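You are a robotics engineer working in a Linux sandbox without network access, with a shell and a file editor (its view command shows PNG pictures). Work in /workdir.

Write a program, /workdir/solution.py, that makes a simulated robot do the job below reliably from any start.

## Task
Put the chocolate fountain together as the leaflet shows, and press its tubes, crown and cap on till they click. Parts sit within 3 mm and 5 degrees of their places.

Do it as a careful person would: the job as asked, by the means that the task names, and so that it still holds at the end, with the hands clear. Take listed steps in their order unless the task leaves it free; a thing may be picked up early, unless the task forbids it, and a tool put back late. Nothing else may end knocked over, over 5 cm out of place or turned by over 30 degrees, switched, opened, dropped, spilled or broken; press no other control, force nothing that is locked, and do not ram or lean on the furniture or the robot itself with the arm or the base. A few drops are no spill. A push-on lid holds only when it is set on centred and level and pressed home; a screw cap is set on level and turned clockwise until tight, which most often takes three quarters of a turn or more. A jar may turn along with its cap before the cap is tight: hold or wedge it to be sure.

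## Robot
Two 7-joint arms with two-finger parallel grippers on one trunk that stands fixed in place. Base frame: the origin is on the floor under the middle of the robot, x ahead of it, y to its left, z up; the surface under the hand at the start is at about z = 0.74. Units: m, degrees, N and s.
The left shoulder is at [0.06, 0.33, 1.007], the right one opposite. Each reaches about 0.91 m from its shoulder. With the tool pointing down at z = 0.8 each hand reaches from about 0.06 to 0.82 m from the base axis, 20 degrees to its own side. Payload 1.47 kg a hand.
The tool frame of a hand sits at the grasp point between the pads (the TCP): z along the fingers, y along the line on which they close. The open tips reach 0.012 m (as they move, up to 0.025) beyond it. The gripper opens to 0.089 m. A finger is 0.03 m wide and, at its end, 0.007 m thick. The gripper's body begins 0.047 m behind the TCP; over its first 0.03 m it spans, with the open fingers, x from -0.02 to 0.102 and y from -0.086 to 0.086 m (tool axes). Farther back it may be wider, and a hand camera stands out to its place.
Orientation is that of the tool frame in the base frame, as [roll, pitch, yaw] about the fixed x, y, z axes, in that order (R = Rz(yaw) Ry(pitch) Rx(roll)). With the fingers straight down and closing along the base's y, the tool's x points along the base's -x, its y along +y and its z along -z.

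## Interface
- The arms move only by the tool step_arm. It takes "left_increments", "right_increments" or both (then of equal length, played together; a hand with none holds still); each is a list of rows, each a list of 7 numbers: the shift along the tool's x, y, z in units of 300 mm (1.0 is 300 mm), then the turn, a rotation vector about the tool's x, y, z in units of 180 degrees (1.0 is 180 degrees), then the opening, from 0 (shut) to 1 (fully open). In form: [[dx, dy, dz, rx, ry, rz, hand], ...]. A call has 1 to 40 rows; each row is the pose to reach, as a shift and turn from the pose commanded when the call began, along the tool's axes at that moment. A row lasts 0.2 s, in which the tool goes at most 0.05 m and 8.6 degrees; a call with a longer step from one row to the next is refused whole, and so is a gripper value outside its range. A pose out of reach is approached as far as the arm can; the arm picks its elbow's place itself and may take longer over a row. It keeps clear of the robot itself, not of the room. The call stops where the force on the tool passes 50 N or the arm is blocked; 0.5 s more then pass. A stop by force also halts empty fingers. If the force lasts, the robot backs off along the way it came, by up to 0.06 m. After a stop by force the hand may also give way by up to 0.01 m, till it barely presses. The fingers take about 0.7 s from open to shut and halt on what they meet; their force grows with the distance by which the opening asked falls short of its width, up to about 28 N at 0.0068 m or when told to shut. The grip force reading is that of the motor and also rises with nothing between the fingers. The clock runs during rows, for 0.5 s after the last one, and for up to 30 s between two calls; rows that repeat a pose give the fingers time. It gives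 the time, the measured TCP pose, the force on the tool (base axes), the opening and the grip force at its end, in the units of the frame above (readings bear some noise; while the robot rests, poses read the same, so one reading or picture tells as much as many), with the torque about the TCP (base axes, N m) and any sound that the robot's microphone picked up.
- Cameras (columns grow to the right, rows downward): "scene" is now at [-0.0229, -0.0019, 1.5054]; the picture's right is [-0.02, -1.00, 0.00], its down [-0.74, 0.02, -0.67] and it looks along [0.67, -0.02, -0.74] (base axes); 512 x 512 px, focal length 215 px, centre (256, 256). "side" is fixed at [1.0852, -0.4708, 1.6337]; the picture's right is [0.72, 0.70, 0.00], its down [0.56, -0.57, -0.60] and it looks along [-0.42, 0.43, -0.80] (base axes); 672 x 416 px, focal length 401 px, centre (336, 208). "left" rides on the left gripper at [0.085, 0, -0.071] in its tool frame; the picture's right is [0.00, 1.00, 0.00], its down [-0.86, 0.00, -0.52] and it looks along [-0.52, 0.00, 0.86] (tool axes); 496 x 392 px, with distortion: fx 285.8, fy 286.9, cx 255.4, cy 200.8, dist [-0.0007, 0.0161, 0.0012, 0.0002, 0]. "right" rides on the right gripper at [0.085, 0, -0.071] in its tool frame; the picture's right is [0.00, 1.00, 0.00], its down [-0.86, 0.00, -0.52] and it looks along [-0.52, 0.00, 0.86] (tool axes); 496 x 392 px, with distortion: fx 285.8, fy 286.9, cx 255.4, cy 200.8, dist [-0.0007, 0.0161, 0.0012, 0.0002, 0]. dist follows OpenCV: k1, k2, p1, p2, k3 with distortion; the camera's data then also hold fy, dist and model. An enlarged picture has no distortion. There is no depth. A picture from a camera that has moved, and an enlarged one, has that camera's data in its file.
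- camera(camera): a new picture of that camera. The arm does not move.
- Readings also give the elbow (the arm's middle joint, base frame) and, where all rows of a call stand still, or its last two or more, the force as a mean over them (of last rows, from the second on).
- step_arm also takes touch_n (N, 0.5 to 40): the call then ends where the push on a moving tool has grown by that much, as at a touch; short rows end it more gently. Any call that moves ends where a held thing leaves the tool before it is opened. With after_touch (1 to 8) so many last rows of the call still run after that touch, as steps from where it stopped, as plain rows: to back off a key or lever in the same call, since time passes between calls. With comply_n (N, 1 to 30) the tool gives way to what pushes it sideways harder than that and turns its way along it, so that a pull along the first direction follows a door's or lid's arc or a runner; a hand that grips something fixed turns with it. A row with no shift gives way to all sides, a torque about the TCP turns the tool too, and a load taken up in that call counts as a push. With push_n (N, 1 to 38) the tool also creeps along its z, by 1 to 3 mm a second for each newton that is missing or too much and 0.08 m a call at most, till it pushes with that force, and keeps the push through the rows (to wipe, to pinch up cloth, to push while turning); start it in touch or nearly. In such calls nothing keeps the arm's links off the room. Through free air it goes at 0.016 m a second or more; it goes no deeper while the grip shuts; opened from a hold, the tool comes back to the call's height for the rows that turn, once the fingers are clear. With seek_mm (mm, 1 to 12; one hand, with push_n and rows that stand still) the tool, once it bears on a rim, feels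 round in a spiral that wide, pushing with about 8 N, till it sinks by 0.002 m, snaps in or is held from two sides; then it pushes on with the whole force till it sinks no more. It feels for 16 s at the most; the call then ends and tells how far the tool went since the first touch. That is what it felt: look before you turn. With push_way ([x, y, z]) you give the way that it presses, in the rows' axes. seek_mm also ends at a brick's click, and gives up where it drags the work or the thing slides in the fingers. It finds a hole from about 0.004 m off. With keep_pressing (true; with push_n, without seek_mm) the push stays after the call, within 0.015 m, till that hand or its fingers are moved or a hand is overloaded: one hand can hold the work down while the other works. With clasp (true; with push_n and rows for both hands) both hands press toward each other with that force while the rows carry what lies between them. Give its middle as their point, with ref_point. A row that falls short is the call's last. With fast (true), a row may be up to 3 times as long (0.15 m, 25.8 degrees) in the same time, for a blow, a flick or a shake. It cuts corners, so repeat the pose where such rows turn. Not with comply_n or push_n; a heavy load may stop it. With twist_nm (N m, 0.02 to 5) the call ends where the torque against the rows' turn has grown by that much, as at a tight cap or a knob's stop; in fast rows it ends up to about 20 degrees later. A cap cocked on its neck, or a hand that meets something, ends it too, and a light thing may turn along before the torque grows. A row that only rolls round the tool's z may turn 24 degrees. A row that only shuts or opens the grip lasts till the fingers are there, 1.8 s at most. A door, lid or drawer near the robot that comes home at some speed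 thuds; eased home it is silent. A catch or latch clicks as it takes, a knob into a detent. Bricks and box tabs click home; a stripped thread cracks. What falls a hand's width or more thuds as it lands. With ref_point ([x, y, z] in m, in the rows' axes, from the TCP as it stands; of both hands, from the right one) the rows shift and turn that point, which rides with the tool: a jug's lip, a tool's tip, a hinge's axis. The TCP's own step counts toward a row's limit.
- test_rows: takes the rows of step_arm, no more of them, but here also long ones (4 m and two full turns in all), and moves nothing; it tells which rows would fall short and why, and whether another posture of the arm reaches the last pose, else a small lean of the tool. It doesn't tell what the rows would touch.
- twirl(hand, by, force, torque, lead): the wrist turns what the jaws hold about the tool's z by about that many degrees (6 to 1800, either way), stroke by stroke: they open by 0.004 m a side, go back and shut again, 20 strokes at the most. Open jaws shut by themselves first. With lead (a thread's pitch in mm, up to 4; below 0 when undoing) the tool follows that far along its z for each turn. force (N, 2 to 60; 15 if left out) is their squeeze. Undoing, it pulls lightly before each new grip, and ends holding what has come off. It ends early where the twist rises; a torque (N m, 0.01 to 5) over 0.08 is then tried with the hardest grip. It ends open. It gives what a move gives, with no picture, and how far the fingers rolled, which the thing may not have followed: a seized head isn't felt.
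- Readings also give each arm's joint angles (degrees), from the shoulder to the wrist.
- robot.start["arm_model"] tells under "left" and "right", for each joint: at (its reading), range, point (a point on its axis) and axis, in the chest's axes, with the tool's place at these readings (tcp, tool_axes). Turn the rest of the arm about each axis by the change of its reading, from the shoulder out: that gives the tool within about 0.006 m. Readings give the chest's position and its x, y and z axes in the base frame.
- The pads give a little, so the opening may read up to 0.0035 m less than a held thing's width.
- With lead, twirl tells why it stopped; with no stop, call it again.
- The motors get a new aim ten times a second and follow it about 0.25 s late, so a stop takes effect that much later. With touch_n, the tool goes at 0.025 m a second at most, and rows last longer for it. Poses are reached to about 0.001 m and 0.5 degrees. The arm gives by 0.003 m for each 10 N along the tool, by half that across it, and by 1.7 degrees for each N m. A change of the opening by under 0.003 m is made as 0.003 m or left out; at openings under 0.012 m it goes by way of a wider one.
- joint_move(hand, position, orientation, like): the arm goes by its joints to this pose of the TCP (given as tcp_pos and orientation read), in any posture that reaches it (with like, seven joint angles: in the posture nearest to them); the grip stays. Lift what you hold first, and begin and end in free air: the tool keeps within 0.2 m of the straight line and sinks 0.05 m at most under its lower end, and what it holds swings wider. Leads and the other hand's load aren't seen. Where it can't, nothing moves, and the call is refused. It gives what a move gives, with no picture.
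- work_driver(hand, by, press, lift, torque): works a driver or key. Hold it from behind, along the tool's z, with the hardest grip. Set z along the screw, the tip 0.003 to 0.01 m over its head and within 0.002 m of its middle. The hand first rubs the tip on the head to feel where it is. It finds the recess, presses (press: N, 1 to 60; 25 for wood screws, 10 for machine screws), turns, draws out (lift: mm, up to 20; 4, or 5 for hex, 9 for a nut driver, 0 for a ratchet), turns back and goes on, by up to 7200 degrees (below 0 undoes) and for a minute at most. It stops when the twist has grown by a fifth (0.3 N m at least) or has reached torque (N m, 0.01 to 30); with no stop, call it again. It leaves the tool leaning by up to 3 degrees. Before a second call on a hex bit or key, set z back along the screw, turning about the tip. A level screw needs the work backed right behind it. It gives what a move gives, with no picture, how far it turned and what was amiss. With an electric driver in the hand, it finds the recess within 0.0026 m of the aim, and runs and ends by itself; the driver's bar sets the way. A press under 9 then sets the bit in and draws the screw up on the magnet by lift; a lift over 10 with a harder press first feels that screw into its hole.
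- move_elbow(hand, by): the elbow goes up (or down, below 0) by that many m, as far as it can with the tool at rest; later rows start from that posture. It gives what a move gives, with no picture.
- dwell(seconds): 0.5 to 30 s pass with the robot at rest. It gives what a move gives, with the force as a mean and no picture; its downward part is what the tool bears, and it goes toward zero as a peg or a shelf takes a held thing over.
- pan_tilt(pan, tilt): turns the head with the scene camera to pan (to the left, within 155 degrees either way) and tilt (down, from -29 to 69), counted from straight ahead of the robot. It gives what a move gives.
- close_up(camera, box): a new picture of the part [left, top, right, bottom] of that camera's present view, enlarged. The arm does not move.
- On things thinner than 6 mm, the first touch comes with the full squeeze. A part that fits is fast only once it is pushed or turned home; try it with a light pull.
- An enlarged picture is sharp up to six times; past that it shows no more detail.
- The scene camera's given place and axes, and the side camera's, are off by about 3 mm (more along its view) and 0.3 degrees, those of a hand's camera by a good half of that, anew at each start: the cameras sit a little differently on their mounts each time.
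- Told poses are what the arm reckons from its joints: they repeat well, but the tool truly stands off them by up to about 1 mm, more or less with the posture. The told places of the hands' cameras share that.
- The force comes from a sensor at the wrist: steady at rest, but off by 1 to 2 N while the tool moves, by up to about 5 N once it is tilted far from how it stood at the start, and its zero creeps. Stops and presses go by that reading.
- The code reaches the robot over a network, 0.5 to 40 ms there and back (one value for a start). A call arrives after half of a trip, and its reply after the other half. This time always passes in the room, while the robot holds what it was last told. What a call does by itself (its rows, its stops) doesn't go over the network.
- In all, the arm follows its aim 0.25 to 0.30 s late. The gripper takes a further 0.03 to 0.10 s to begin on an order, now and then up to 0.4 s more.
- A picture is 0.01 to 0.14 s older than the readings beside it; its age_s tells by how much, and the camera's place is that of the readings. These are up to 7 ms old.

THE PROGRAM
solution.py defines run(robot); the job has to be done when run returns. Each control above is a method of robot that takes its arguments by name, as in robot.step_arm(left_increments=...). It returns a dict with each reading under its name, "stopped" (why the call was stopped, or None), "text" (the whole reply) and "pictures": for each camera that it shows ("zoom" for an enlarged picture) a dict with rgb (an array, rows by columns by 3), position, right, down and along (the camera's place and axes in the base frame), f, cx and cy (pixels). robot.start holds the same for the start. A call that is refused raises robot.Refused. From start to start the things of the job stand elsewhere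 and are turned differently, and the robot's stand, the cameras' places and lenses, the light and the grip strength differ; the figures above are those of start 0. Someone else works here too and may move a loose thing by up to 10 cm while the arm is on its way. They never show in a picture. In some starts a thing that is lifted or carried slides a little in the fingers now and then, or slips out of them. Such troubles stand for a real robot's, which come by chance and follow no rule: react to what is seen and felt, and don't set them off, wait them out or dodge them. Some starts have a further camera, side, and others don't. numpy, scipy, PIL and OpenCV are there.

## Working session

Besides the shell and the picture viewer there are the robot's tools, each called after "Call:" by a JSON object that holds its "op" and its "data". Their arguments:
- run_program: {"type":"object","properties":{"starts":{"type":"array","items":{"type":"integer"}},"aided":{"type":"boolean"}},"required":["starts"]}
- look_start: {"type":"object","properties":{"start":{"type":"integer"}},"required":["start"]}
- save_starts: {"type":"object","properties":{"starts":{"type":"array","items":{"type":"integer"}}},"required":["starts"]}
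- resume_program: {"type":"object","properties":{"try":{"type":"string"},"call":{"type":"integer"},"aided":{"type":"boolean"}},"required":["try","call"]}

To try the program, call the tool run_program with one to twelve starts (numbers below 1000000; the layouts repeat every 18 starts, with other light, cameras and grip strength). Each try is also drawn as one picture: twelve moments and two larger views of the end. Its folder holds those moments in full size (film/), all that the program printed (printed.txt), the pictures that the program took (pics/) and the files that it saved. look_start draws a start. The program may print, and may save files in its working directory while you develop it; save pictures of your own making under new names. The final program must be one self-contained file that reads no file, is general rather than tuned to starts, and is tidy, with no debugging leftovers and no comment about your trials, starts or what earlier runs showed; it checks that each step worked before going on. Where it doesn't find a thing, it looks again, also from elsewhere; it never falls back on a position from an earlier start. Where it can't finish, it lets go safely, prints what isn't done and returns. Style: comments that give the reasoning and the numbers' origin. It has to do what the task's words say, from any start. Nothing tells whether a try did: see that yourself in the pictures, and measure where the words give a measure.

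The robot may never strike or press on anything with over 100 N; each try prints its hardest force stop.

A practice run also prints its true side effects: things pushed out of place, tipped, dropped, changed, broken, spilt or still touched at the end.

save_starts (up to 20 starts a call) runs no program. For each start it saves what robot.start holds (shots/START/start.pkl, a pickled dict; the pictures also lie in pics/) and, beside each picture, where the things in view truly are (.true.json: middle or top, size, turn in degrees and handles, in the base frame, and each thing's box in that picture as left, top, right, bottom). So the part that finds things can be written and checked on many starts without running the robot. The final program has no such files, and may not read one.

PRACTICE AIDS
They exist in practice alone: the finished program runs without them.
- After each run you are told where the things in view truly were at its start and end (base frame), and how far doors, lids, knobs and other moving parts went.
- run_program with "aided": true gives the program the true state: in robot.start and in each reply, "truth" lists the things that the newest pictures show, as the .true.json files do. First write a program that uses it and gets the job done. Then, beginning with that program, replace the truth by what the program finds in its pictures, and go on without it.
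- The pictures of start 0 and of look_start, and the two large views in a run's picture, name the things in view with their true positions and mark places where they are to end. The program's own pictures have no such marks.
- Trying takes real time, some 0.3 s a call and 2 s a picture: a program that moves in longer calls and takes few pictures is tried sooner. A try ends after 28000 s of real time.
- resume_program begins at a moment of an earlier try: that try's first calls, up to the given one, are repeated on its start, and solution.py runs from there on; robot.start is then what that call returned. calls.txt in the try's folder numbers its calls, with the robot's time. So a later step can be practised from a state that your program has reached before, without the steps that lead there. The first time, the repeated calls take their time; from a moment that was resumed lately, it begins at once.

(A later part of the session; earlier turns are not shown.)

```bash
cd /workdir && ls && wc -l src/*.py dev/*.py && cat src/00_head.py src/10_shapes.py src/15_parts.py
```

```text
__pycache__
build.sh
dev
lg.py
meas.py
meas1.py
meas2.py
mont.py
pics
runs
shots
solution.py
src
start0
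t_aug.py
t_dbg.py
t_fing.py
t_fing2.py
t_grid.py
t_kin.py
t_plan.py
t_survey.py
t_top.py
truthtab.py
   69 src/00_head.py
  178 src/10_shapes.py
   70 src/15_parts.py
   76 src/20_kin.py
  259 src/30_vision.py
  109 src/40_arm.py
  197 src/50_plan.py
  161 src/60_scene.py
  304 src/70_job.py
   52 dev/base0.py
  208 dev/collect.py
   63 dev/debug.py
   14 dev/lib.py
   48 dev/shape0.py
   12 dev/x1.py
 1820 total
import collections
import functools
import itertools

import cv2
import numpy as np
from scipy.spatial import ConvexHull
from scipy.spatial.transform import Rotation

UP = np.array([0.0, 0.0, 1.0])
HANDS = ("left", "right")


# ---------------------------------------------------------------------------------------------
# Small geometry
# ---------------------------------------------------------------------------------------------

def unit(v):
    return v / np.maximum(np.linalg.norm(v, axis=-1, keepdims=True), 1e-12)


def norm(v):
    return np.linalg.norm(v, axis=-1)


def dot(a, b):
    return (a * b).sum(-1)


def fractions(n):
    """The middles of n equal parts of 0 to 1."""
    return (np.arange(n) + 0.5) / max(n, 1)


def grid(*axes):
    return np.stack(np.meshgrid(*axes, indexing="ij"), -1)


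def turn(axis, degrees):
    """Rotation matrix about an axis; an array of angles gives an array of matrices."""
    return Rotation.from_rotvec(np.multiply.outer(np.radians(degrees), unit(np.array(axis, float)))).as_matrix()


def turn_by(vector):
    return Rotation.from_rotvec(vector).as_matrix()


def turn_vector(matrix):
    return Rotation.from_matrix(matrix).as_rotvec()


def angle(a, b):
    return float(np.degrees(np.arctan2(norm(np.cross(a, b)), a @ b)))


def across(a):
    """Two unit vectors square to a and to each other."""
    u = unit(np.cross(UP if abs(a[2]) < 0.9 else [0.0, 1.0, 0.0], a))
    return u, np.cross(a, u)


def turn_onto(a, b):
    """The least rotation that takes direction a to direction b."""
    axis = np.cross(a, b)
    return turn(axis if norm(axis) > 1e-9 else across(a)[0], angle(a, b))


def heading(degrees):
    return np.stack([np.cos(np.radians(degrees)), np.sin(np.radians(degrees)), 0.0 * degrees], -1)


# ---------------------------------------------------------------------------------------------
# Shapes: each can tell its visible edges, what it hides, and how far away a point is
# ---------------------------------------------------------------------------------------------

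def revolve(rz, phi):
    """Points or directions given as (radius, height), swung to the bearings phi (radians)."""
    return np.stack([rz[:, 0] * np.cos(phi), rz[:, 0] * np.sin(phi), rz[:, 1]], -1)


class Round:
    """A solid of revolution about z, from its counter-clockwise (radius, height) profile in mm.

    tilts are the angles between its axis and the vertical at which it can rest on a table.
    bulge is the profile of further room that it takes without showing a steady outline there.
    """

    CELL, BORDER = 0.0005, 0.12

    def __init__(self, profile, tilts=(0, 180), bulge=None):
        self.rz = np.array(profile, float) / 1000
        self.step = np.roll(self.rz, -1, 0) - self.rz
        self.normal = unit(self.step[:, ::-1] * [1, -1])
        self.radius, self.height = self.rz.max(0)
        self.middle, self.size = UP * self.height / 2, np.hypot(self.radius, self.height / 2)
        self.tilts = tilts
        # Edge samples: round the circle of each corner, and along each face for its silhouette.
        spacing = np.sqrt(self.radius * self.size) / 9
        counts = (2 * np.pi * np.sqrt(self.rz[:, 0] * self.radius) / spacing).astype(int)
        self.corner = np.repeat(np.arange(len(counts)), counts)
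        self.bearing = 2 * np.pi * np.concatenate([fractions(n) for n in counts])
        counts = (norm(self.step) / spacing * (self.step[:, 1] != 0) * (self.rz[:, 0] > 0)).astype(int)
        self.face = np.repeat(np.arange(len(counts)), counts)
        self.along = np.concatenate([fractions(n) for n in counts])[:, None]
        # Distances to the profile are looked up in a table.
        extent = np.array([self.radius + self.BORDER, self.height + 2 * self.BORDER])
        outside = np.ones((extent[::-1] / self.CELL).astype(int), np.uint8)
        for polygon in (profile, bulge or profile):
            cells = (np.array(polygon) / 1000 + [0, self.BORDER]) / self.CELL
            cv2.fillPoly(outside, [np.round(cells).astype(np.int32)], 0)
        self.table = cv2.distanceTransform(outside, cv2.DIST_L2, cv2.DIST_MASK_PRECISE) * self.CELL

    def rests(self, step=10):
        """The ways to rest on a table, each as the rotation and the height of the middle."""
        for tilt in self.tilts:
            c, s = np.cos(np.radians(tilt)), np.sin(np.radians(tilt))
            height = np.max(self.rz[:, 0] * s - (self.rz[:, 1] - self.height / 2) * c)
            for yaw in range(0, 360, step if tilt % 180 else 360):
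                yield turn(UP, yaw) @ turn([0, 1, 0], tilt), height

    def distance(self, points):
        cells = np.stack([points[..., 2] + self.BORDER, np.hypot(points[..., 0], points[..., 1])], -1) / self.CELL
        cells = np.clip(cells + 0.5, 0, np.array(self.table.shape) - 1).astype(int)
        return self.table[cells[..., 0], cells[..., 1]]

    def hides(self, points, eye):
        """Whether the sight lines to the points cross one of the cones that make up the surface."""
        d = eye - points
        nr, nz = self.normal.T
        k0, k1 = nr * self.rz[:, 0] + nz * (self.rz[:, 1] - points[:, 2:]), -nz * d[:, 2:]
        dd, pd, pp = ((a[:, :2] * b[:, :2]).sum(1, keepdims=True) for a, b in ((d, d), (points, d), (points, points)))
        a, b, c = nr ** 2 * dd - k1 ** 2, nr ** 2 * pd - k0 * k1, nr ** 2 * pp - k0 ** 2
        hit = np.zeros(len(points), bool)
        with np.errstate(invalid="ignore", divide="ignore"):
            root = np.sqrt(np.where(nr == 0, 0, b * b - a * c))
            for t in ((-b - root) / a, (-b + root) / a):
                r = np.sqrt(pp + 2 * pd * t + dd * t * t) - self.rz[:, 0]
                z = points[:, 2:] + t * d[:, 2:] - self.rz[:, 1]
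                s = (r * self.step[:, 0] + z * self.step[:, 1]) / (self.step ** 2).sum(1)
                hit |= ((t > 0) & (t < 1) & (s >= 0) & (s <= 1) & (np.abs(r * nr + z * nz) < 1e-5)).any(1)
        return hit

    def outline(self, eye):
        """Points on the creases and silhouettes that the eye sees, and the edge's way at each."""
        i, phi = self.corner, self.bearing
        points, tangents = revolve(self.rz[i], phi), heading(np.degrees(phi) + 90)
        before, after = revolve(self.normal[i - 1], phi), revolve(self.normal[i], phi)
        # Corners flatter than 30 degrees are shaded smoothly and show only as a silhouette.
        keep = (dot(before, after) < 0.866) | (dot(before, eye - points) * dot(after, eye - points) < 0)
        found = [(points[keep], tangents[keep], unit(before + after)[keep])]
        (r, z), (nr, nz) = self.rz[self.face].T, self.normal[self.face].T
        cosine = (r - nz * (eye[2] - z) / nr) / max(np.hypot(eye[0], eye[1]), 1e-9)
        keep = np.abs(cosine) < 1
        i = self.face[keep]
        for side in (1, -1):
            phi = np.arctan2(eye[1], eye[0]) + side * np.arccos(cosine[keep])
            found.append([revolve(rz, phi) for rz in
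                          (self.rz[i] + self.along[keep] * self.step[i], unit(self.step[i]), self.normal[i])])
        points, tangents, normals = (np.concatenate(column) for column in zip(*found))
        seen = ~self.hides(points + 5e-5 * normals, eye)
        return points[seen], tangents[seen]


class Block:
    """A convex solid, from its corners in mm. yaws are the headings at which it is looked for."""

    def __init__(self, corners, yaws=()):
        corners = np.array(corners, float) / 1000
        self.planes = np.unique(ConvexHull(corners).equations.round(9), axis=0)
        self.middle = (corners.min(0) + corners.max(0)) / 2
        self.size, self.height, self.yaws = norm(corners - self.middle).max(), corners[:, 2].max(), yaws
        touches = np.abs(self.heights(corners)) < 1e-6
        edges = []
        for i, j in itertools.combinations(range(len(corners)), 2):
            if (touches[i] & touches[j]).sum() == 2:
                way = corners[j] - corners[i]
                edges += [(corners[i] + s * way, unit(way), touches[i] & touches[j])
                          for s in fractions(int(14 * norm(way) / self.size))]
        self.points, self.tangents, self.faces = (np.array(column) for column in zip(*edges))

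    def heights(self, points):
        return points @ self.planes[:, :3].T + self.planes[:, 3]

    def rests(self):
        return [(turn(UP, yaw), self.middle[2]) for yaw in self.yaws]

    def distance(self, points):
        return self.heights(points).max(-1)

    def hides(self, points, eye):
        near, far = self.heights(points) + 1e-4, self.heights(eye)
        with np.errstate(invalid="ignore", divide="ignore"):
            t = near / (near - far)
        return np.where(far < near, t, 0).max(1, initial=0) < np.where(far > near, t, 1).min(1, initial=1)

    def outline(self, eye):
        seen = (self.faces & (self.heights(eye) > 0)).any(1)
        return self.points[seen], self.tangents[seen]


class Body:
    """A shape at a pose. For a part, p is the middle of its underside and R's last column its axis."""

    def __init__(self, shape, p, R):
        self.shape, self.p, self.R = shape, p, R
        self.axis, self.centre = R[:, 2], p + R @ shape.middle

    @classmethod
    def around(cls, shape, centre, R):
        return cls(shape, centre - R @ shape.middle, R)

    def moved(self, shift, rotation=np.eye(3), pivot=None):
        pivot = self.centre if pivot is None else pivot
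        return Body(self.shape, pivot + shift + rotation @ (self.p - pivot), rotation @ self.R)

    def out_of(self, p, R):
        """This body, given in the frame (p, R), in the base frame."""
        return Body(self.shape, p + R @ self.p, R @ self.R)

    def into(self, p, R):
        return Body(self.shape, (self.p - p) @ R, R.T @ self.R)

    def local(self, points):
        return (points - self.p) @ self.R

    def distance(self, points):
        return self.shape.distance(self.local(points))

    def hides(self, points, eye):
        return self.shape.hides(self.local(points), self.local(eye))

    def outline(self, eye):
        points, tangents = self.shape.outline(self.local(eye))
        return self.p + points @ self.R.T, tangents @ self.R.T


class Balls:
    """An arm as a heap of balls."""

    def __init__(self, centres, radii):
        self.centres, self.radii = centres, radii

    def hides(self, points, eye):
        rays, offsets = points - eye, self.centres - eye
        along = unit(rays) @ offsets.T
        return ((along > 0.03) & (along < norm(rays)[:, None]) & (norm(offsets) > self.radii + 0.02)
                & (dot(offsets, offsets) - along ** 2 < self.radii ** 2)).any(1)


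# ---------------------------------------------------------------------------------------------
# The fountain. All profiles are in mm, measured on enlarged hand camera pictures of the parts.
# ---------------------------------------------------------------------------------------------

TABLE = 0.74


def tube_shape(radius, flange, spigot, lying):
    """A socket below, a flange 4 mm wide and thick, an 18 mm neck and a 14 mm spigot on top."""
    r, neck, top = radius, flange + 22, flange + 36
    return Round([(r - 3, 16), (r - 3, 1), (r - 2, 0), (r, 0), (r, flange), (r + 4, flange), (r + 4, flange + 4),
                  (r, flange + 4), (r, neck - 0.6), (r - 0.6, neck), (spigot, neck), (spigot, top - 1.2),
                  (spigot - 1.2, top), (10.4, top), (10.4, 16)], tilts=(0, 180, lying))


def tier_shape(bore, radius, knee, height):
    """A skirt with a knee in it, under a collar that is 4 mm thick and stands 12 mm out of it."""
    return Round([(bore, height - 15), (radius - 3, 0), (radius, 0), knee, (bore + 4.1, height - 12.2),
                  (bore + 4.1, height), (bore, height)])


SHAPES = {
    "base": Round([(0, 0), (76.5, 0), (76.5, 5), (80, 8), (80, 47), (78.5, 53), (60, 76), (58, 76), (58, 80),
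                   (12.4, 80), (12.4, 92.5), (11, 94), (4, 94), (4, 123), (3, 124), (0, 124)], tilts=(0,)),
    "basin": Round([(13, 0), (65, 0), (92.7, 11), (100, 36), (96.8, 36), (90.9, 15), (60.5, 3), (28, 3), (28, 8),
                    (21.6, 8), (21.6, 20.8), (20.4, 22), (13, 22)]),
    "large tier": tier_shape(25.5, 72, (56.1, 18.5), 38),
    "medium tier": tier_shape(22.5, 58, (46.45, 16.4), 35),
    "small tier": tier_shape(19.5, 45, (37.5, 14.3), 32),
    "stand": Block(list(itertools.product((-40, 40), (-40, 40), (0, 24))), yaws=range(0, 90, 6)),
    # The auger's thread stands 4 mm out of its shaft.
    "auger": Round([(0, 30), (4.3, 30), (4.3, 0), (8.1, 0), (8.1, 33), (5, 33), (5, 208), (3.5, 208), (3.5, 218),
                    (2.4, 219), (0, 219)], tilts=(90,), bulge=[(5, 33), (9, 33), (9, 188), (5, 188)]),
    "long tube": tube_shape(25, 48, 18.6, lying=85.3),
    "medium tube": tube_shape(22, 36, 15.6, lying=90),
    "short tube": tube_shape(19, 26, 13.6, lying=102.9),
    "crown": Round([(10.4, 16), (14, 16), (14, 0), (17, 0), (17, 17), (28, 32), (25, 33), (14, 19), (10.4, 19)],
                   tilts=(0, 180, 71)),
    "cap": Round([(0, 12), (3.8, 12), (3.8, 1), (4.8, 0), (9, 0), (9, 18.65), (5.5, 22), (0, 22)], tilts=(0, 180, 90)),
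}
LEAFLET = Block([(x, y, z) for x, z in ((0, 0), (135, 265), (193, 0)) for y in (-210, 210)])

# The leaflet's order, and the height of each part's underside over the table once it is home (m).
SEATS = {"basin": 0.080, "auger": 0.094, "long tube": 0.088, "large tier": 0.117, "medium tube": 0.158,
         "medium tier": 0.178, "short tube": 0.216, "small tier": 0.229, "crown": 0.264, "cap": 0.302}

# The parts that click, each with the opening and the height (mm) at which fingertips can press it.
CLICKING = {"long tube": (40, 70), "medium tube": (34, 58), "short tube": (30, 48), "crown": (43, 33), "cap": (0, 22)}

# The bands by which a part can be held: radius, the height that the pads' lowest corner reaches,
# and the band's other end (mm). The first serves for fitting the part; on a tube it ends at the
# flange, which backs the pads as they press. A second one serves only for moving the part about.
BANDS = {"basin": [(21.6, 10, 21)], "auger": [(9, 45, 85)],
         "long tube": [(25, 53, 69.5), (25, 46, 0)], "large tier": [(29.6, 26.5, 38)],
         "medium tube": [(22, 41, 57.5), (22, 34, 0)], "medium tier": [(26.6, 23.5, 35)],
         "short tube": [(19, 31, 47.5), (19, 24, 0)], "small tier": [(23.6, 20.5, 32)],
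         "crown": [(28, 17, 32), (17, 15, 0)], "cap": [(9, 1, 18.5), (9, 28, 0)]}


def rise_of(name):
    """How far over its seat a part passes 25 mm above the drive pin or the auger's tip."""
    top = SHAPES["base"].height if name in ("basin", "auger") else SEATS["auger"] + SHAPES["auger"].height
    return top + 0.025 - SEATS[name]


def joint_depth(name):
    """How far over its seat a part first meets the pin, neck or spigot that it slides onto."""
    return {"auger": 0.030, "tier": 0.018, "cap": 0.011}.get(name.split()[-1], 0.014)
```

```bash
cd /workdir && cat src/20_kin.py src/30_vision.py
```

```text
# ---------------------------------------------------------------------------------------------
# Arm kinematics
# ---------------------------------------------------------------------------------------------

# Modified Denavit-Hartenberg rows (twist in degrees, length, offset) from the shoulder to the TCP.
# They are the distances between the joint axes that robot.start["arm_model"] lists.
LINKS = ((0, 0, 0), (-90, 0, 0), (90, 0, 0.293), (90, 0.0525, 0), (90, 0.0775, 0.3425), (90, 0, 0),
         (-90, 0.076, 0.247))


def link_turn(index, q):
    """Rotation from one link to the next, for an array of joint angles in radians."""
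    c, s, zero = np.cos(q), np.sin(q), np.zeros_like(q)
    about_z = np.stack([c, -s, zero, s, c, zero, zero, zero, zero + 1], -1).reshape(q.shape + (3, 3))
    return turn([1, 0, 0], LINKS[index][0]) @ about_z


class Kinematics:
    """Forward and closed-form inverse kinematics of one arm; angles are in degrees, as read."""

    def __init__(self, start, hand):
        model = start["arm_model"][hand]
        self.shoulder = np.array(start["chest position"]) + model["point"][0]
        self.low, self.high = np.array(model["range"]).T
        # The left arm reads its roll joints mirrored, and both read the elbow as a bend.
        mirror = np.sign(model["axis"][0][2])
        self.sign = np.array([mirror, 1, mirror, -1, mirror, 1, mirror])
        self.zero = np.array([0, 0, 0, 180, 0, 0, 0])

    def frames(self, q):
        """Origins (n, 7, 3) and axes (n, 7, 3, 3) of the links; the last one is the tool."""
        q = np.radians(np.atleast_2d(q) - self.zero) * self.sign
        p, R = np.tile(self.shoulder, (len(q), 1)), np.tile(np.eye(3), (len(q), 1, 1))
        origins, axes = [], []
        for i, (_, length, offset) in enumerate(LINKS):
            p = p + length * R[:, :, 0]
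            R = R @ link_turn(i, q[:, i])
            p = p + offset * R[:, :, 2]
            origins.append(p)
            axes.append(R)
        return np.stack(origins, 1), np.stack(axes, 1)

    def postures(self, p, R, rolls):
        """All postures for tool poses p (n, 3), R (n, 3, 3) with the last joint at rolls (n, m).

        The last joint fixes the wrist point, whose distance from the shoulder fixes the elbow.
        The forearm then has two places and the shoulder two ways to give each of them.
        The result is (n, 4 m, 7), NaN where there is no posture within the joints' ranges.
        """
        q7 = np.radians(rolls) * self.sign[6]
        R6 = R[:, None] @ np.swapaxes(link_turn(6, q7), -1, -2)
        wrist = (p - LINKS[6][2] * R[:, :, 2])[:, None] - LINKS[6][1] * R6[..., 0] - self.shoulder
        (_, _, d3), (_, a4, _), (_, a5, d5) = LINKS[2:5]
        upper, fore = np.hypot(d3, a4), np.hypot(d5, a5)
        found = []
        with np.errstate(invalid="ignore"):
            inner = np.arccos((upper ** 2 + fore ** 2 - norm(wrist) ** 2) / (2 * upper * fore))
            q4 = inner - np.arctan2(a4, d3) - np.arctan2(a5, d5)
            # The line from shoulder to wrist: its parts along and across the forearm.
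            along = d5 + a4 * np.sin(q4) - d3 * np.cos(q4)
            aside = a5 + a4 * np.cos(q4) + d3 * np.sin(q4)
            w = np.einsum("nmij,nmi->nmj", R6, wrist)
            spread = np.arccos(along / np.hypot(w[..., 0], w[..., 1]))
            for q6 in np.arctan2(w[..., 0], w[..., 1]) + np.stack([spread, -spread]):
                q5 = np.arctan2(w[..., 2] / aside, (w[..., 0] * np.cos(q6) - w[..., 1] * np.sin(q6)) / aside)
                R3 = R6 @ np.swapaxes(link_turn(3, q4) @ link_turn(4, q5) @ link_turn(5, q6), -1, -2)
                for s in (1, -1):
                    q1 = np.arctan2(s * R3[..., 1, 2], s * R3[..., 0, 2])
                    q2 = s * np.arccos(np.clip(R3[..., 2, 2], -1, 1))
                    q3 = np.arctan2(s * R3[..., 2, 1], -s * R3[..., 2, 0])
                    found.append(np.stack([q1, q2, q3, q4, q5, q6, q7], -1))
            q = (np.degrees(np.concatenate(found, 1)) * self.sign + self.zero + 180) % 360 - 180
            q[~((q >= self.low) & (q <= self.high)).all(-1)] = np.nan
        return q


# ---------------------------------------------------------------------------------------------
# Vision: the parts mirror their surroundings, so they are found by their edges, not their colour
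# ---------------------------------------------------------------------------------------------

class View:
    """One picture, or a mosaic of equally enlarged ones, with the pinhole camera that took it."""

    def __init__(self, pictures, shift=0.0):
        first = pictures[0]
        self.eye, self.f = first["position"] + shift, first["f"]
        self.axes = np.array([first["right"], first["down"], first["along"]])
        centres = np.array([[picture["cx"], picture["cy"]] for picture in pictures])
        self.centre = centres.max(0) - 0.5
        corners, (h, w) = np.round(centres.max(0) - centres).astype(int), first["rgb"].shape[:2]
        self.size = corners.max(0) + [w, h]
        image = np.zeros((self.size[1], self.size[0], 3), np.float32)
        for (u, v), picture in zip(corners, pictures):
            image[v:v + h, u:u + w] = picture["rgb"]
        self.image, self.line_maps = cv2.GaussianBlur(image, (0, 0), 0.7), {}
        self.unexplained = np.ones(self.size[::-1], np.uint8)

    def project(self, points):
        d = (points - self.eye) @ self.axes.T
        return self.f * d[..., :2] / np.maximum(d[..., 2:], 1e-3) + self.centre

    def normals(self, points, tangents):
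        return unit(self.project(points + 1e-5 * tangents) - self.project(points))[:, ::-1] * [1, -1]

    def shows(self, points):
        uv = self.project(points)
        return ((uv > 3) & (uv < self.size - 4)).all(-1)

    def pixel(self, point):
        """The size of a pixel at a point, in m."""
        return max((point - self.eye) @ self.axes[2], 0.01) / self.f

    def read(self, picture, points, *channel):
        """Values of a map that covers the image at any scale, where the points are seen."""
        size = np.array(picture.shape[1::-1])
        cells = np.clip((self.project(points) + 0.5) * (size / self.size), 0, size - 1).astype(int)
        return picture[(cells[..., 1], cells[..., 0], *channel)]

    def lines(self, slack):
        """For each of 8 directions, how clear an edge (0 to 255) lies within slack pixels."""
        level = max(0, round(2 * np.log2(slack / 2.2)))
        if level not in self.line_maps:
            small = cv2.resize(self.image, np.round(self.size / 2 ** (level / 2)).astype(int),
                               interpolation=cv2.INTER_AREA)
            slope = (cv2.Sobel(small, -1, 1, 0) + 1j * cv2.Sobel(small, -1, 0, 1)) / 8
            doubled, power = (slope ** 2).sum(2), (np.abs(slope) ** 2).sum(2) + 1e-6
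            # Noise and wood grain stay under about 4 grey levels a pixel, more in coarser maps.
            strength = power / (power + 3 * (4 + min(level, 4) / 2) ** 2)
            maps = []
            for k in range(8):
                match = np.maximum(2 * (doubled * (-1j) ** (k / 2)).real / power - 1, 0)
                match = cv2.GaussianBlur((255 * strength * match).astype(np.uint8), (0, 0), 0.7)
                maps.append(cv2.GaussianBlur(cv2.dilate(match, np.ones((3, 3), np.uint8)), (0, 0), 1))
            maps = np.stack(maps, -1) * cv2.resize(self.unexplained, small.shape[1::-1])[..., None]
            maps[[0, -1]], maps[:, [0, -1]] = 0, 0
            self.line_maps[level] = maps
        return self.line_maps[level]

    def explain(self, body):
        """Strike out the edges on a body that has been found, so that nothing else is matched to them."""
        cv2.fillConvexPoly(self.unexplained, cv2.convexHull(self.project(body.outline(self.eye)[0]).astype(np.int32)), 0)
        self.line_maps = {}

    def edges(self, uv, normals, span):
        """The best edge within span pixels along each normal: its offset, weight and slant."""
        steps = np.arange(-np.ceil(span) - 1, np.ceil(span) + 1.1, 0.5)
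        at = (uv + np.multiply.outer(range(-2, 3), normals[:, ::-1] * [1, -1]))[:, :, None] + steps[:, None] * normals[:, None]
        strips = np.array([cv2.remap(self.image, strip, None, cv2.INTER_CUBIC, borderMode=cv2.BORDER_REPLICATE)
                           for strip in at.astype(np.float32)])
        rise = (strips[:, :, 2:] - strips[:, :, :-2]).mean(0)
        slope = norm(rise)
        left, peak, right = slope[:, :-2], slope[:, 1:-1], slope[:, 2:]
        slant = np.abs(dot(strips[4, :, 2:-2] - strips[0, :, 2:-2], rise[:, 1:-1])) / (4 * peak ** 2 + 1e-6)
        merit = ((peak >= left) & (peak > right) & (peak > 3.5) & (slant < 0.5)) * np.minimum(peak, 25)
        merit = merit * np.exp(-1.5 * (steps[2:-2] / span) ** 2)
        best = np.arange(len(uv)), merit.argmax(1)
        between = 0.25 * (left - right)[best] / np.minimum((left - 2 * peak + right)[best], -1e-6)
        found = merit[best] > 0
        return found * (steps[2:-2][best[1]] + between), found * np.minimum(peak[best] / 15, 1), slant[best]

    def not_wood(self):
        """A map (0 to 1) of what has another hue than the table, whatever the light's colour."""
        hue = np.log(self.image + 4) @ np.array([[1, 0], [-1, 1], [0, -1]], np.float32)
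        spots = grid(np.arange(0.28, 0.95, 0.01), np.arange(-0.5, 0.5, 0.01), [TABLE]).reshape(-1, 3)
        other = norm(hue - np.median(self.read(hue, spots[self.shows(spots)]), 0)) > 0.3
        return cv2.blur(other.astype(np.float32), (7, 7))

    def shade(self):
        """A map of the brightness against that of the wood round about."""
        grey = cv2.blur(self.image.mean(2), (5, 5))
        wood = (self.not_wood[::8, ::8] < 0.1).astype(np.float32)
        total, weight = (cv2.GaussianBlur(m, (0, 0), self.f / 100) for m in (grey[::8, ::8] * wood, wood))
        return grey / (cv2.resize(total / (weight + 1e-6), self.size) + 1)


def visible_outline(view, bodies, screens):
    """The edge points of the bodies that are in the picture and behind nothing else."""
    found = []
    for body in bodies:
        points, tangents = body.outline(view.eye)
        seen = view.shows(points)
        for other in [*bodies, *screens]:
            if other is not body and seen.any() and may_hide(other, body, view.eye):
                seen[seen] = ~other.hides(points[seen] + 3e-4 * unit(view.eye - points[seen]), view.eye)
        found.append((points[seen], tangents[seen]))
    return [np.concatenate(column) for column in zip(*found)]


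def may_hide(screen, body, eye):
    if isinstance(screen, Balls):
        return True
    halves = [np.degrees(np.arcsin(min(1, b.shape.size / norm(b.centre - eye)))) for b in (screen, body)]
    return angle(screen.centre - eye, body.centre - eye) < sum(halves)


def agreement(view, bodies, screens, shifts, slack):
    """How much of the bodies' outline has an edge within slack (m), for each of the shifts."""
    points, tangents = visible_outline(view, bodies, screens)
    every = max(1, len(points) // 80)
    points, normals = points[::every], view.normals(points, tangents)[::every]
    directions = np.round(np.arctan2(normals[:, 1], normals[:, 0]) * 8 / np.pi).astype(int) % 8
    lines = view.read(view.lines(slack / view.pixel(bodies[0].centre)), points + shifts[:, None], directions)
    return lines.sum(1) / 255 / (len(points) + 5)


def fit(view, bodies, screens, leeway, reach):
    """Move the bodies as one until their outline lies on the picture's edges.

    The rows of leeway are the motions that they may make (a shift, then a turn about the first
    body's middle), each as large as is likely. reach (m) is how far off the outline may start.
    Returns the moved bodies and the share of the outline that lies on an edge of its direction.
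    """
    pivot, pixel = bodies[0].centre, view.pixel(bodies[0].centre)
    # Edges are found to a third of a pixel, and the profiles are good to 0.1 mm.
    noise = max(0.35, 1e-4 / pixel)
    amounts, moved = np.zeros(len(leeway)), bodies
    for span in [*np.geomspace(max(reach / pixel, 6 * noise), 6 * noise, 5), 5 * noise]:
        points, tangents = visible_outline(view, moved, screens)
        if len(points) < 12:
            return moved, 0.0
        uv, normals = view.project(points), view.normals(points, tangents)
        offsets, strength, slant = view.edges(uv, normals, span)
        motions = leeway[:, None, :3] + np.cross(leeway[:, None, 3:], points - moved[0].centre)
        slopes = dot(view.project(points + 1e-3 * motions) - uv, normals).T / 1e-3
        change = np.zeros(len(leeway))
        for _ in range(6):
            # Neighbouring points share their errors: the whole outline counts as 30 measurements.
            weights = strength / (1 + ((offsets - slopes @ change) * 4 / span) ** 2) * 30 / len(uv) / noise ** 2
            change = np.linalg.solve((slopes.T * weights) @ slopes + np.eye(len(leeway)),
                                     (slopes.T * weights) @ offsets - amounts)
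        amounts += change
        motion = amounts @ leeway
        moved = [body.moved(motion[:3], turn_by(motion[3:]), pivot) for body in bodies]
    on_edge = (strength > 0) & (np.abs(offsets - slopes @ change) < 2.5 * noise) & (slant < 0.3)
    return moved, on_edge.sum() / (len(points) + 5)


def motions(shifts=(), turns=()):
    """Rows for a leeway, from shift vectors in m and turn vectors in degrees."""
    return np.array([[*s, 0, 0, 0] for s in shifts] + [[0, 0, 0, *np.radians(t)] for t in turns], float)


ON_TABLE = motions(np.diag([0.01, 0.01, 0.0005]), np.diag([0.3, 0.3, 10]))


def locate(view, bodies, screens, leeway, step=0.002):
    """Like fit, but first try all poses within one and a half times the leeway, step (m) apart."""
    def choices(rows, lever):
        counts = (1.5 * norm(rows) * lever / step).astype(int)
        return grid(*[np.arange(-n, n + 1) * 1.5 / max(n, 1) for n in counts]).reshape(-1, len(rows)) @ rows

    shifts, guesses = choices(leeway[:, :3], 1), []
    for twist in choices(leeway[:, 3:], bodies[0].shape.size):
        turned = [body.moved(0, turn_by(twist), bodies[0].centre) for body in bodies]
        scores = agreement(view, turned, screens, shifts, step / 2)
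        guesses.append((scores.max(), [body.moved(shifts[scores.argmax()]) for body in turned]))
    starts = [bodies] + [guess for _, guess in best_of(guesses, 3)]
    return max((fit(view, start, screens, leeway, step) for start in starts), key=lambda result: result[1])


def find(view, shape, places, screens, step=0.004):
    """The best few fits (share of the outline seen, body) of a shape that rests at one of the places."""
    guesses = []
    # Within a 10 cm cell the shape looks much the same, so one outline serves for all of it.
    cells = np.unique(np.floor(places / 0.1), axis=0, return_inverse=True)[1].ravel()
    for cell in np.unique(cells):
        spots, here = places[cells == cell], []
        for R, height in shape.rests():
            body = Body.around(shape, spots.mean(0) + height * UP, R)
            scores = agreement(view, [body], [], spots - spots.mean(0), step / 2)
            here.append((scores.max(), body.moved(spots[scores.argmax()] - spots.mean(0))))
        guesses += best_of(here, 4)
    fits = [fit(view, [body], screens, ON_TABLE, step) for _, body in best_of(guesses, 16)]
    return best_of([(share, bodies[0]) for bodies, share in fits], 16)


def best_of(scored, count):
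    return sorted(scored, key=lambda entry: -entry[0])[:count]


def likely_places(view, name, table, known):
    """The free spots of the table where the picture's colours would suit the thing."""
    shape = SHAPES[name]
    places = grid(*[np.arange(low + 0.01, high - 0.01, 0.004) for low, high in table.T], [TABLE]).reshape(-1, 3)
    lift = UP * min(height for _, height in shape.rests())
    places = places[view.shows((places + lift)[:, None] + shape.size * np.vstack([np.eye(3), -np.eye(3)])).all(1)]
    ring = (places + lift)[:, None] + 0.45 * shape.size * heading(np.arange(0, 360, 45.0))
    if name == "cap":
        places = places[view.read(view.shade, ring).mean(1) < 0.6]
    elif name == "stand":
        places = places[np.median(view.read(view.shade, ring), 1) < 0.8]
    elif name == "auger":
        places = places[view.read(view.not_wood, places + lift) > 0.5]
    else:
        places = places[view.read(view.not_wood, ring).mean(1) > 0.3]
    for body in known:
        footprint = body.shape.radius if isinstance(body.shape, Round) else 0
        places = places[(body.distance(places + lift) > 0.008) & (norm((places - body.centre)[:, :2]) > footprint)
                        & ~body.hides(places + lift, view.eye)]
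    return places


def find_table(view):
    """The table's extent as [[near x, right y], [far x, left y]], as far as the view shows it."""
    xs, ys = np.arange(0.1, 1.1, 0.005), np.arange(-0.9, 0.9, 0.005)
    spots = grid(xs, ys, [TABLE])[:, :, 0]
    wood = (view.read(view.not_wood, spots) < 0.5) & view.shows(spots)
    rows, columns = wood.mean(1), wood.mean(0)
    return np.array([xs[rows > 0.4 * rows.max()][[0, -1]], ys[columns > 0.4 * columns.max()][[0, -1]]]).T


def find_leaflet(view):
    """The leaflet's stand: a board with wood before it and beside it, and none on it."""
    inside, outside = [], []
    for gap in (0.002, 0.006, 0.015):
        for y in np.linspace(-0.2, 0.2, 15):
            inside.append([0.45 * gap, y, 0.9 * gap])
            outside.append([-gap, y, 0])
        for side, up in itertools.product((-1, 1), (0.01, 0.03, 0.05)):
            inside.append([0.45 * up, side * (0.21 - gap), 0.9 * up])
            outside.append([0.45 * up, side * (0.21 + gap), 0.9 * up])
    other = view.not_wood
    score, p, yaw = 0.0, np.array([0.8, 0.0, TABLE]), 0.0
    for step, depth, width, yaws in ((0.01, 0.3, 0.6, range(-42, 43, 3)), (0.002, 0.02, 0.03, np.arange(-4, 4.1, 0.5))):
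        spots = p + grid(np.arange(-depth, depth, step), np.arange(-width, width, step), [0]).reshape(-1, 1, 3)
        for trial in yaw + np.array(yaws):
            on, off = (view.read(other, spots + points @ turn(UP, trial).T).mean(1) for points in (inside, outside))
            best = np.argmax(on - off)
            if on[best] - off[best] > score:
                score, p, yaw = on[best] - off[best], spots[best, 0], trial
    return score, Body(LEAFLET, p, turn(UP, yaw))
```

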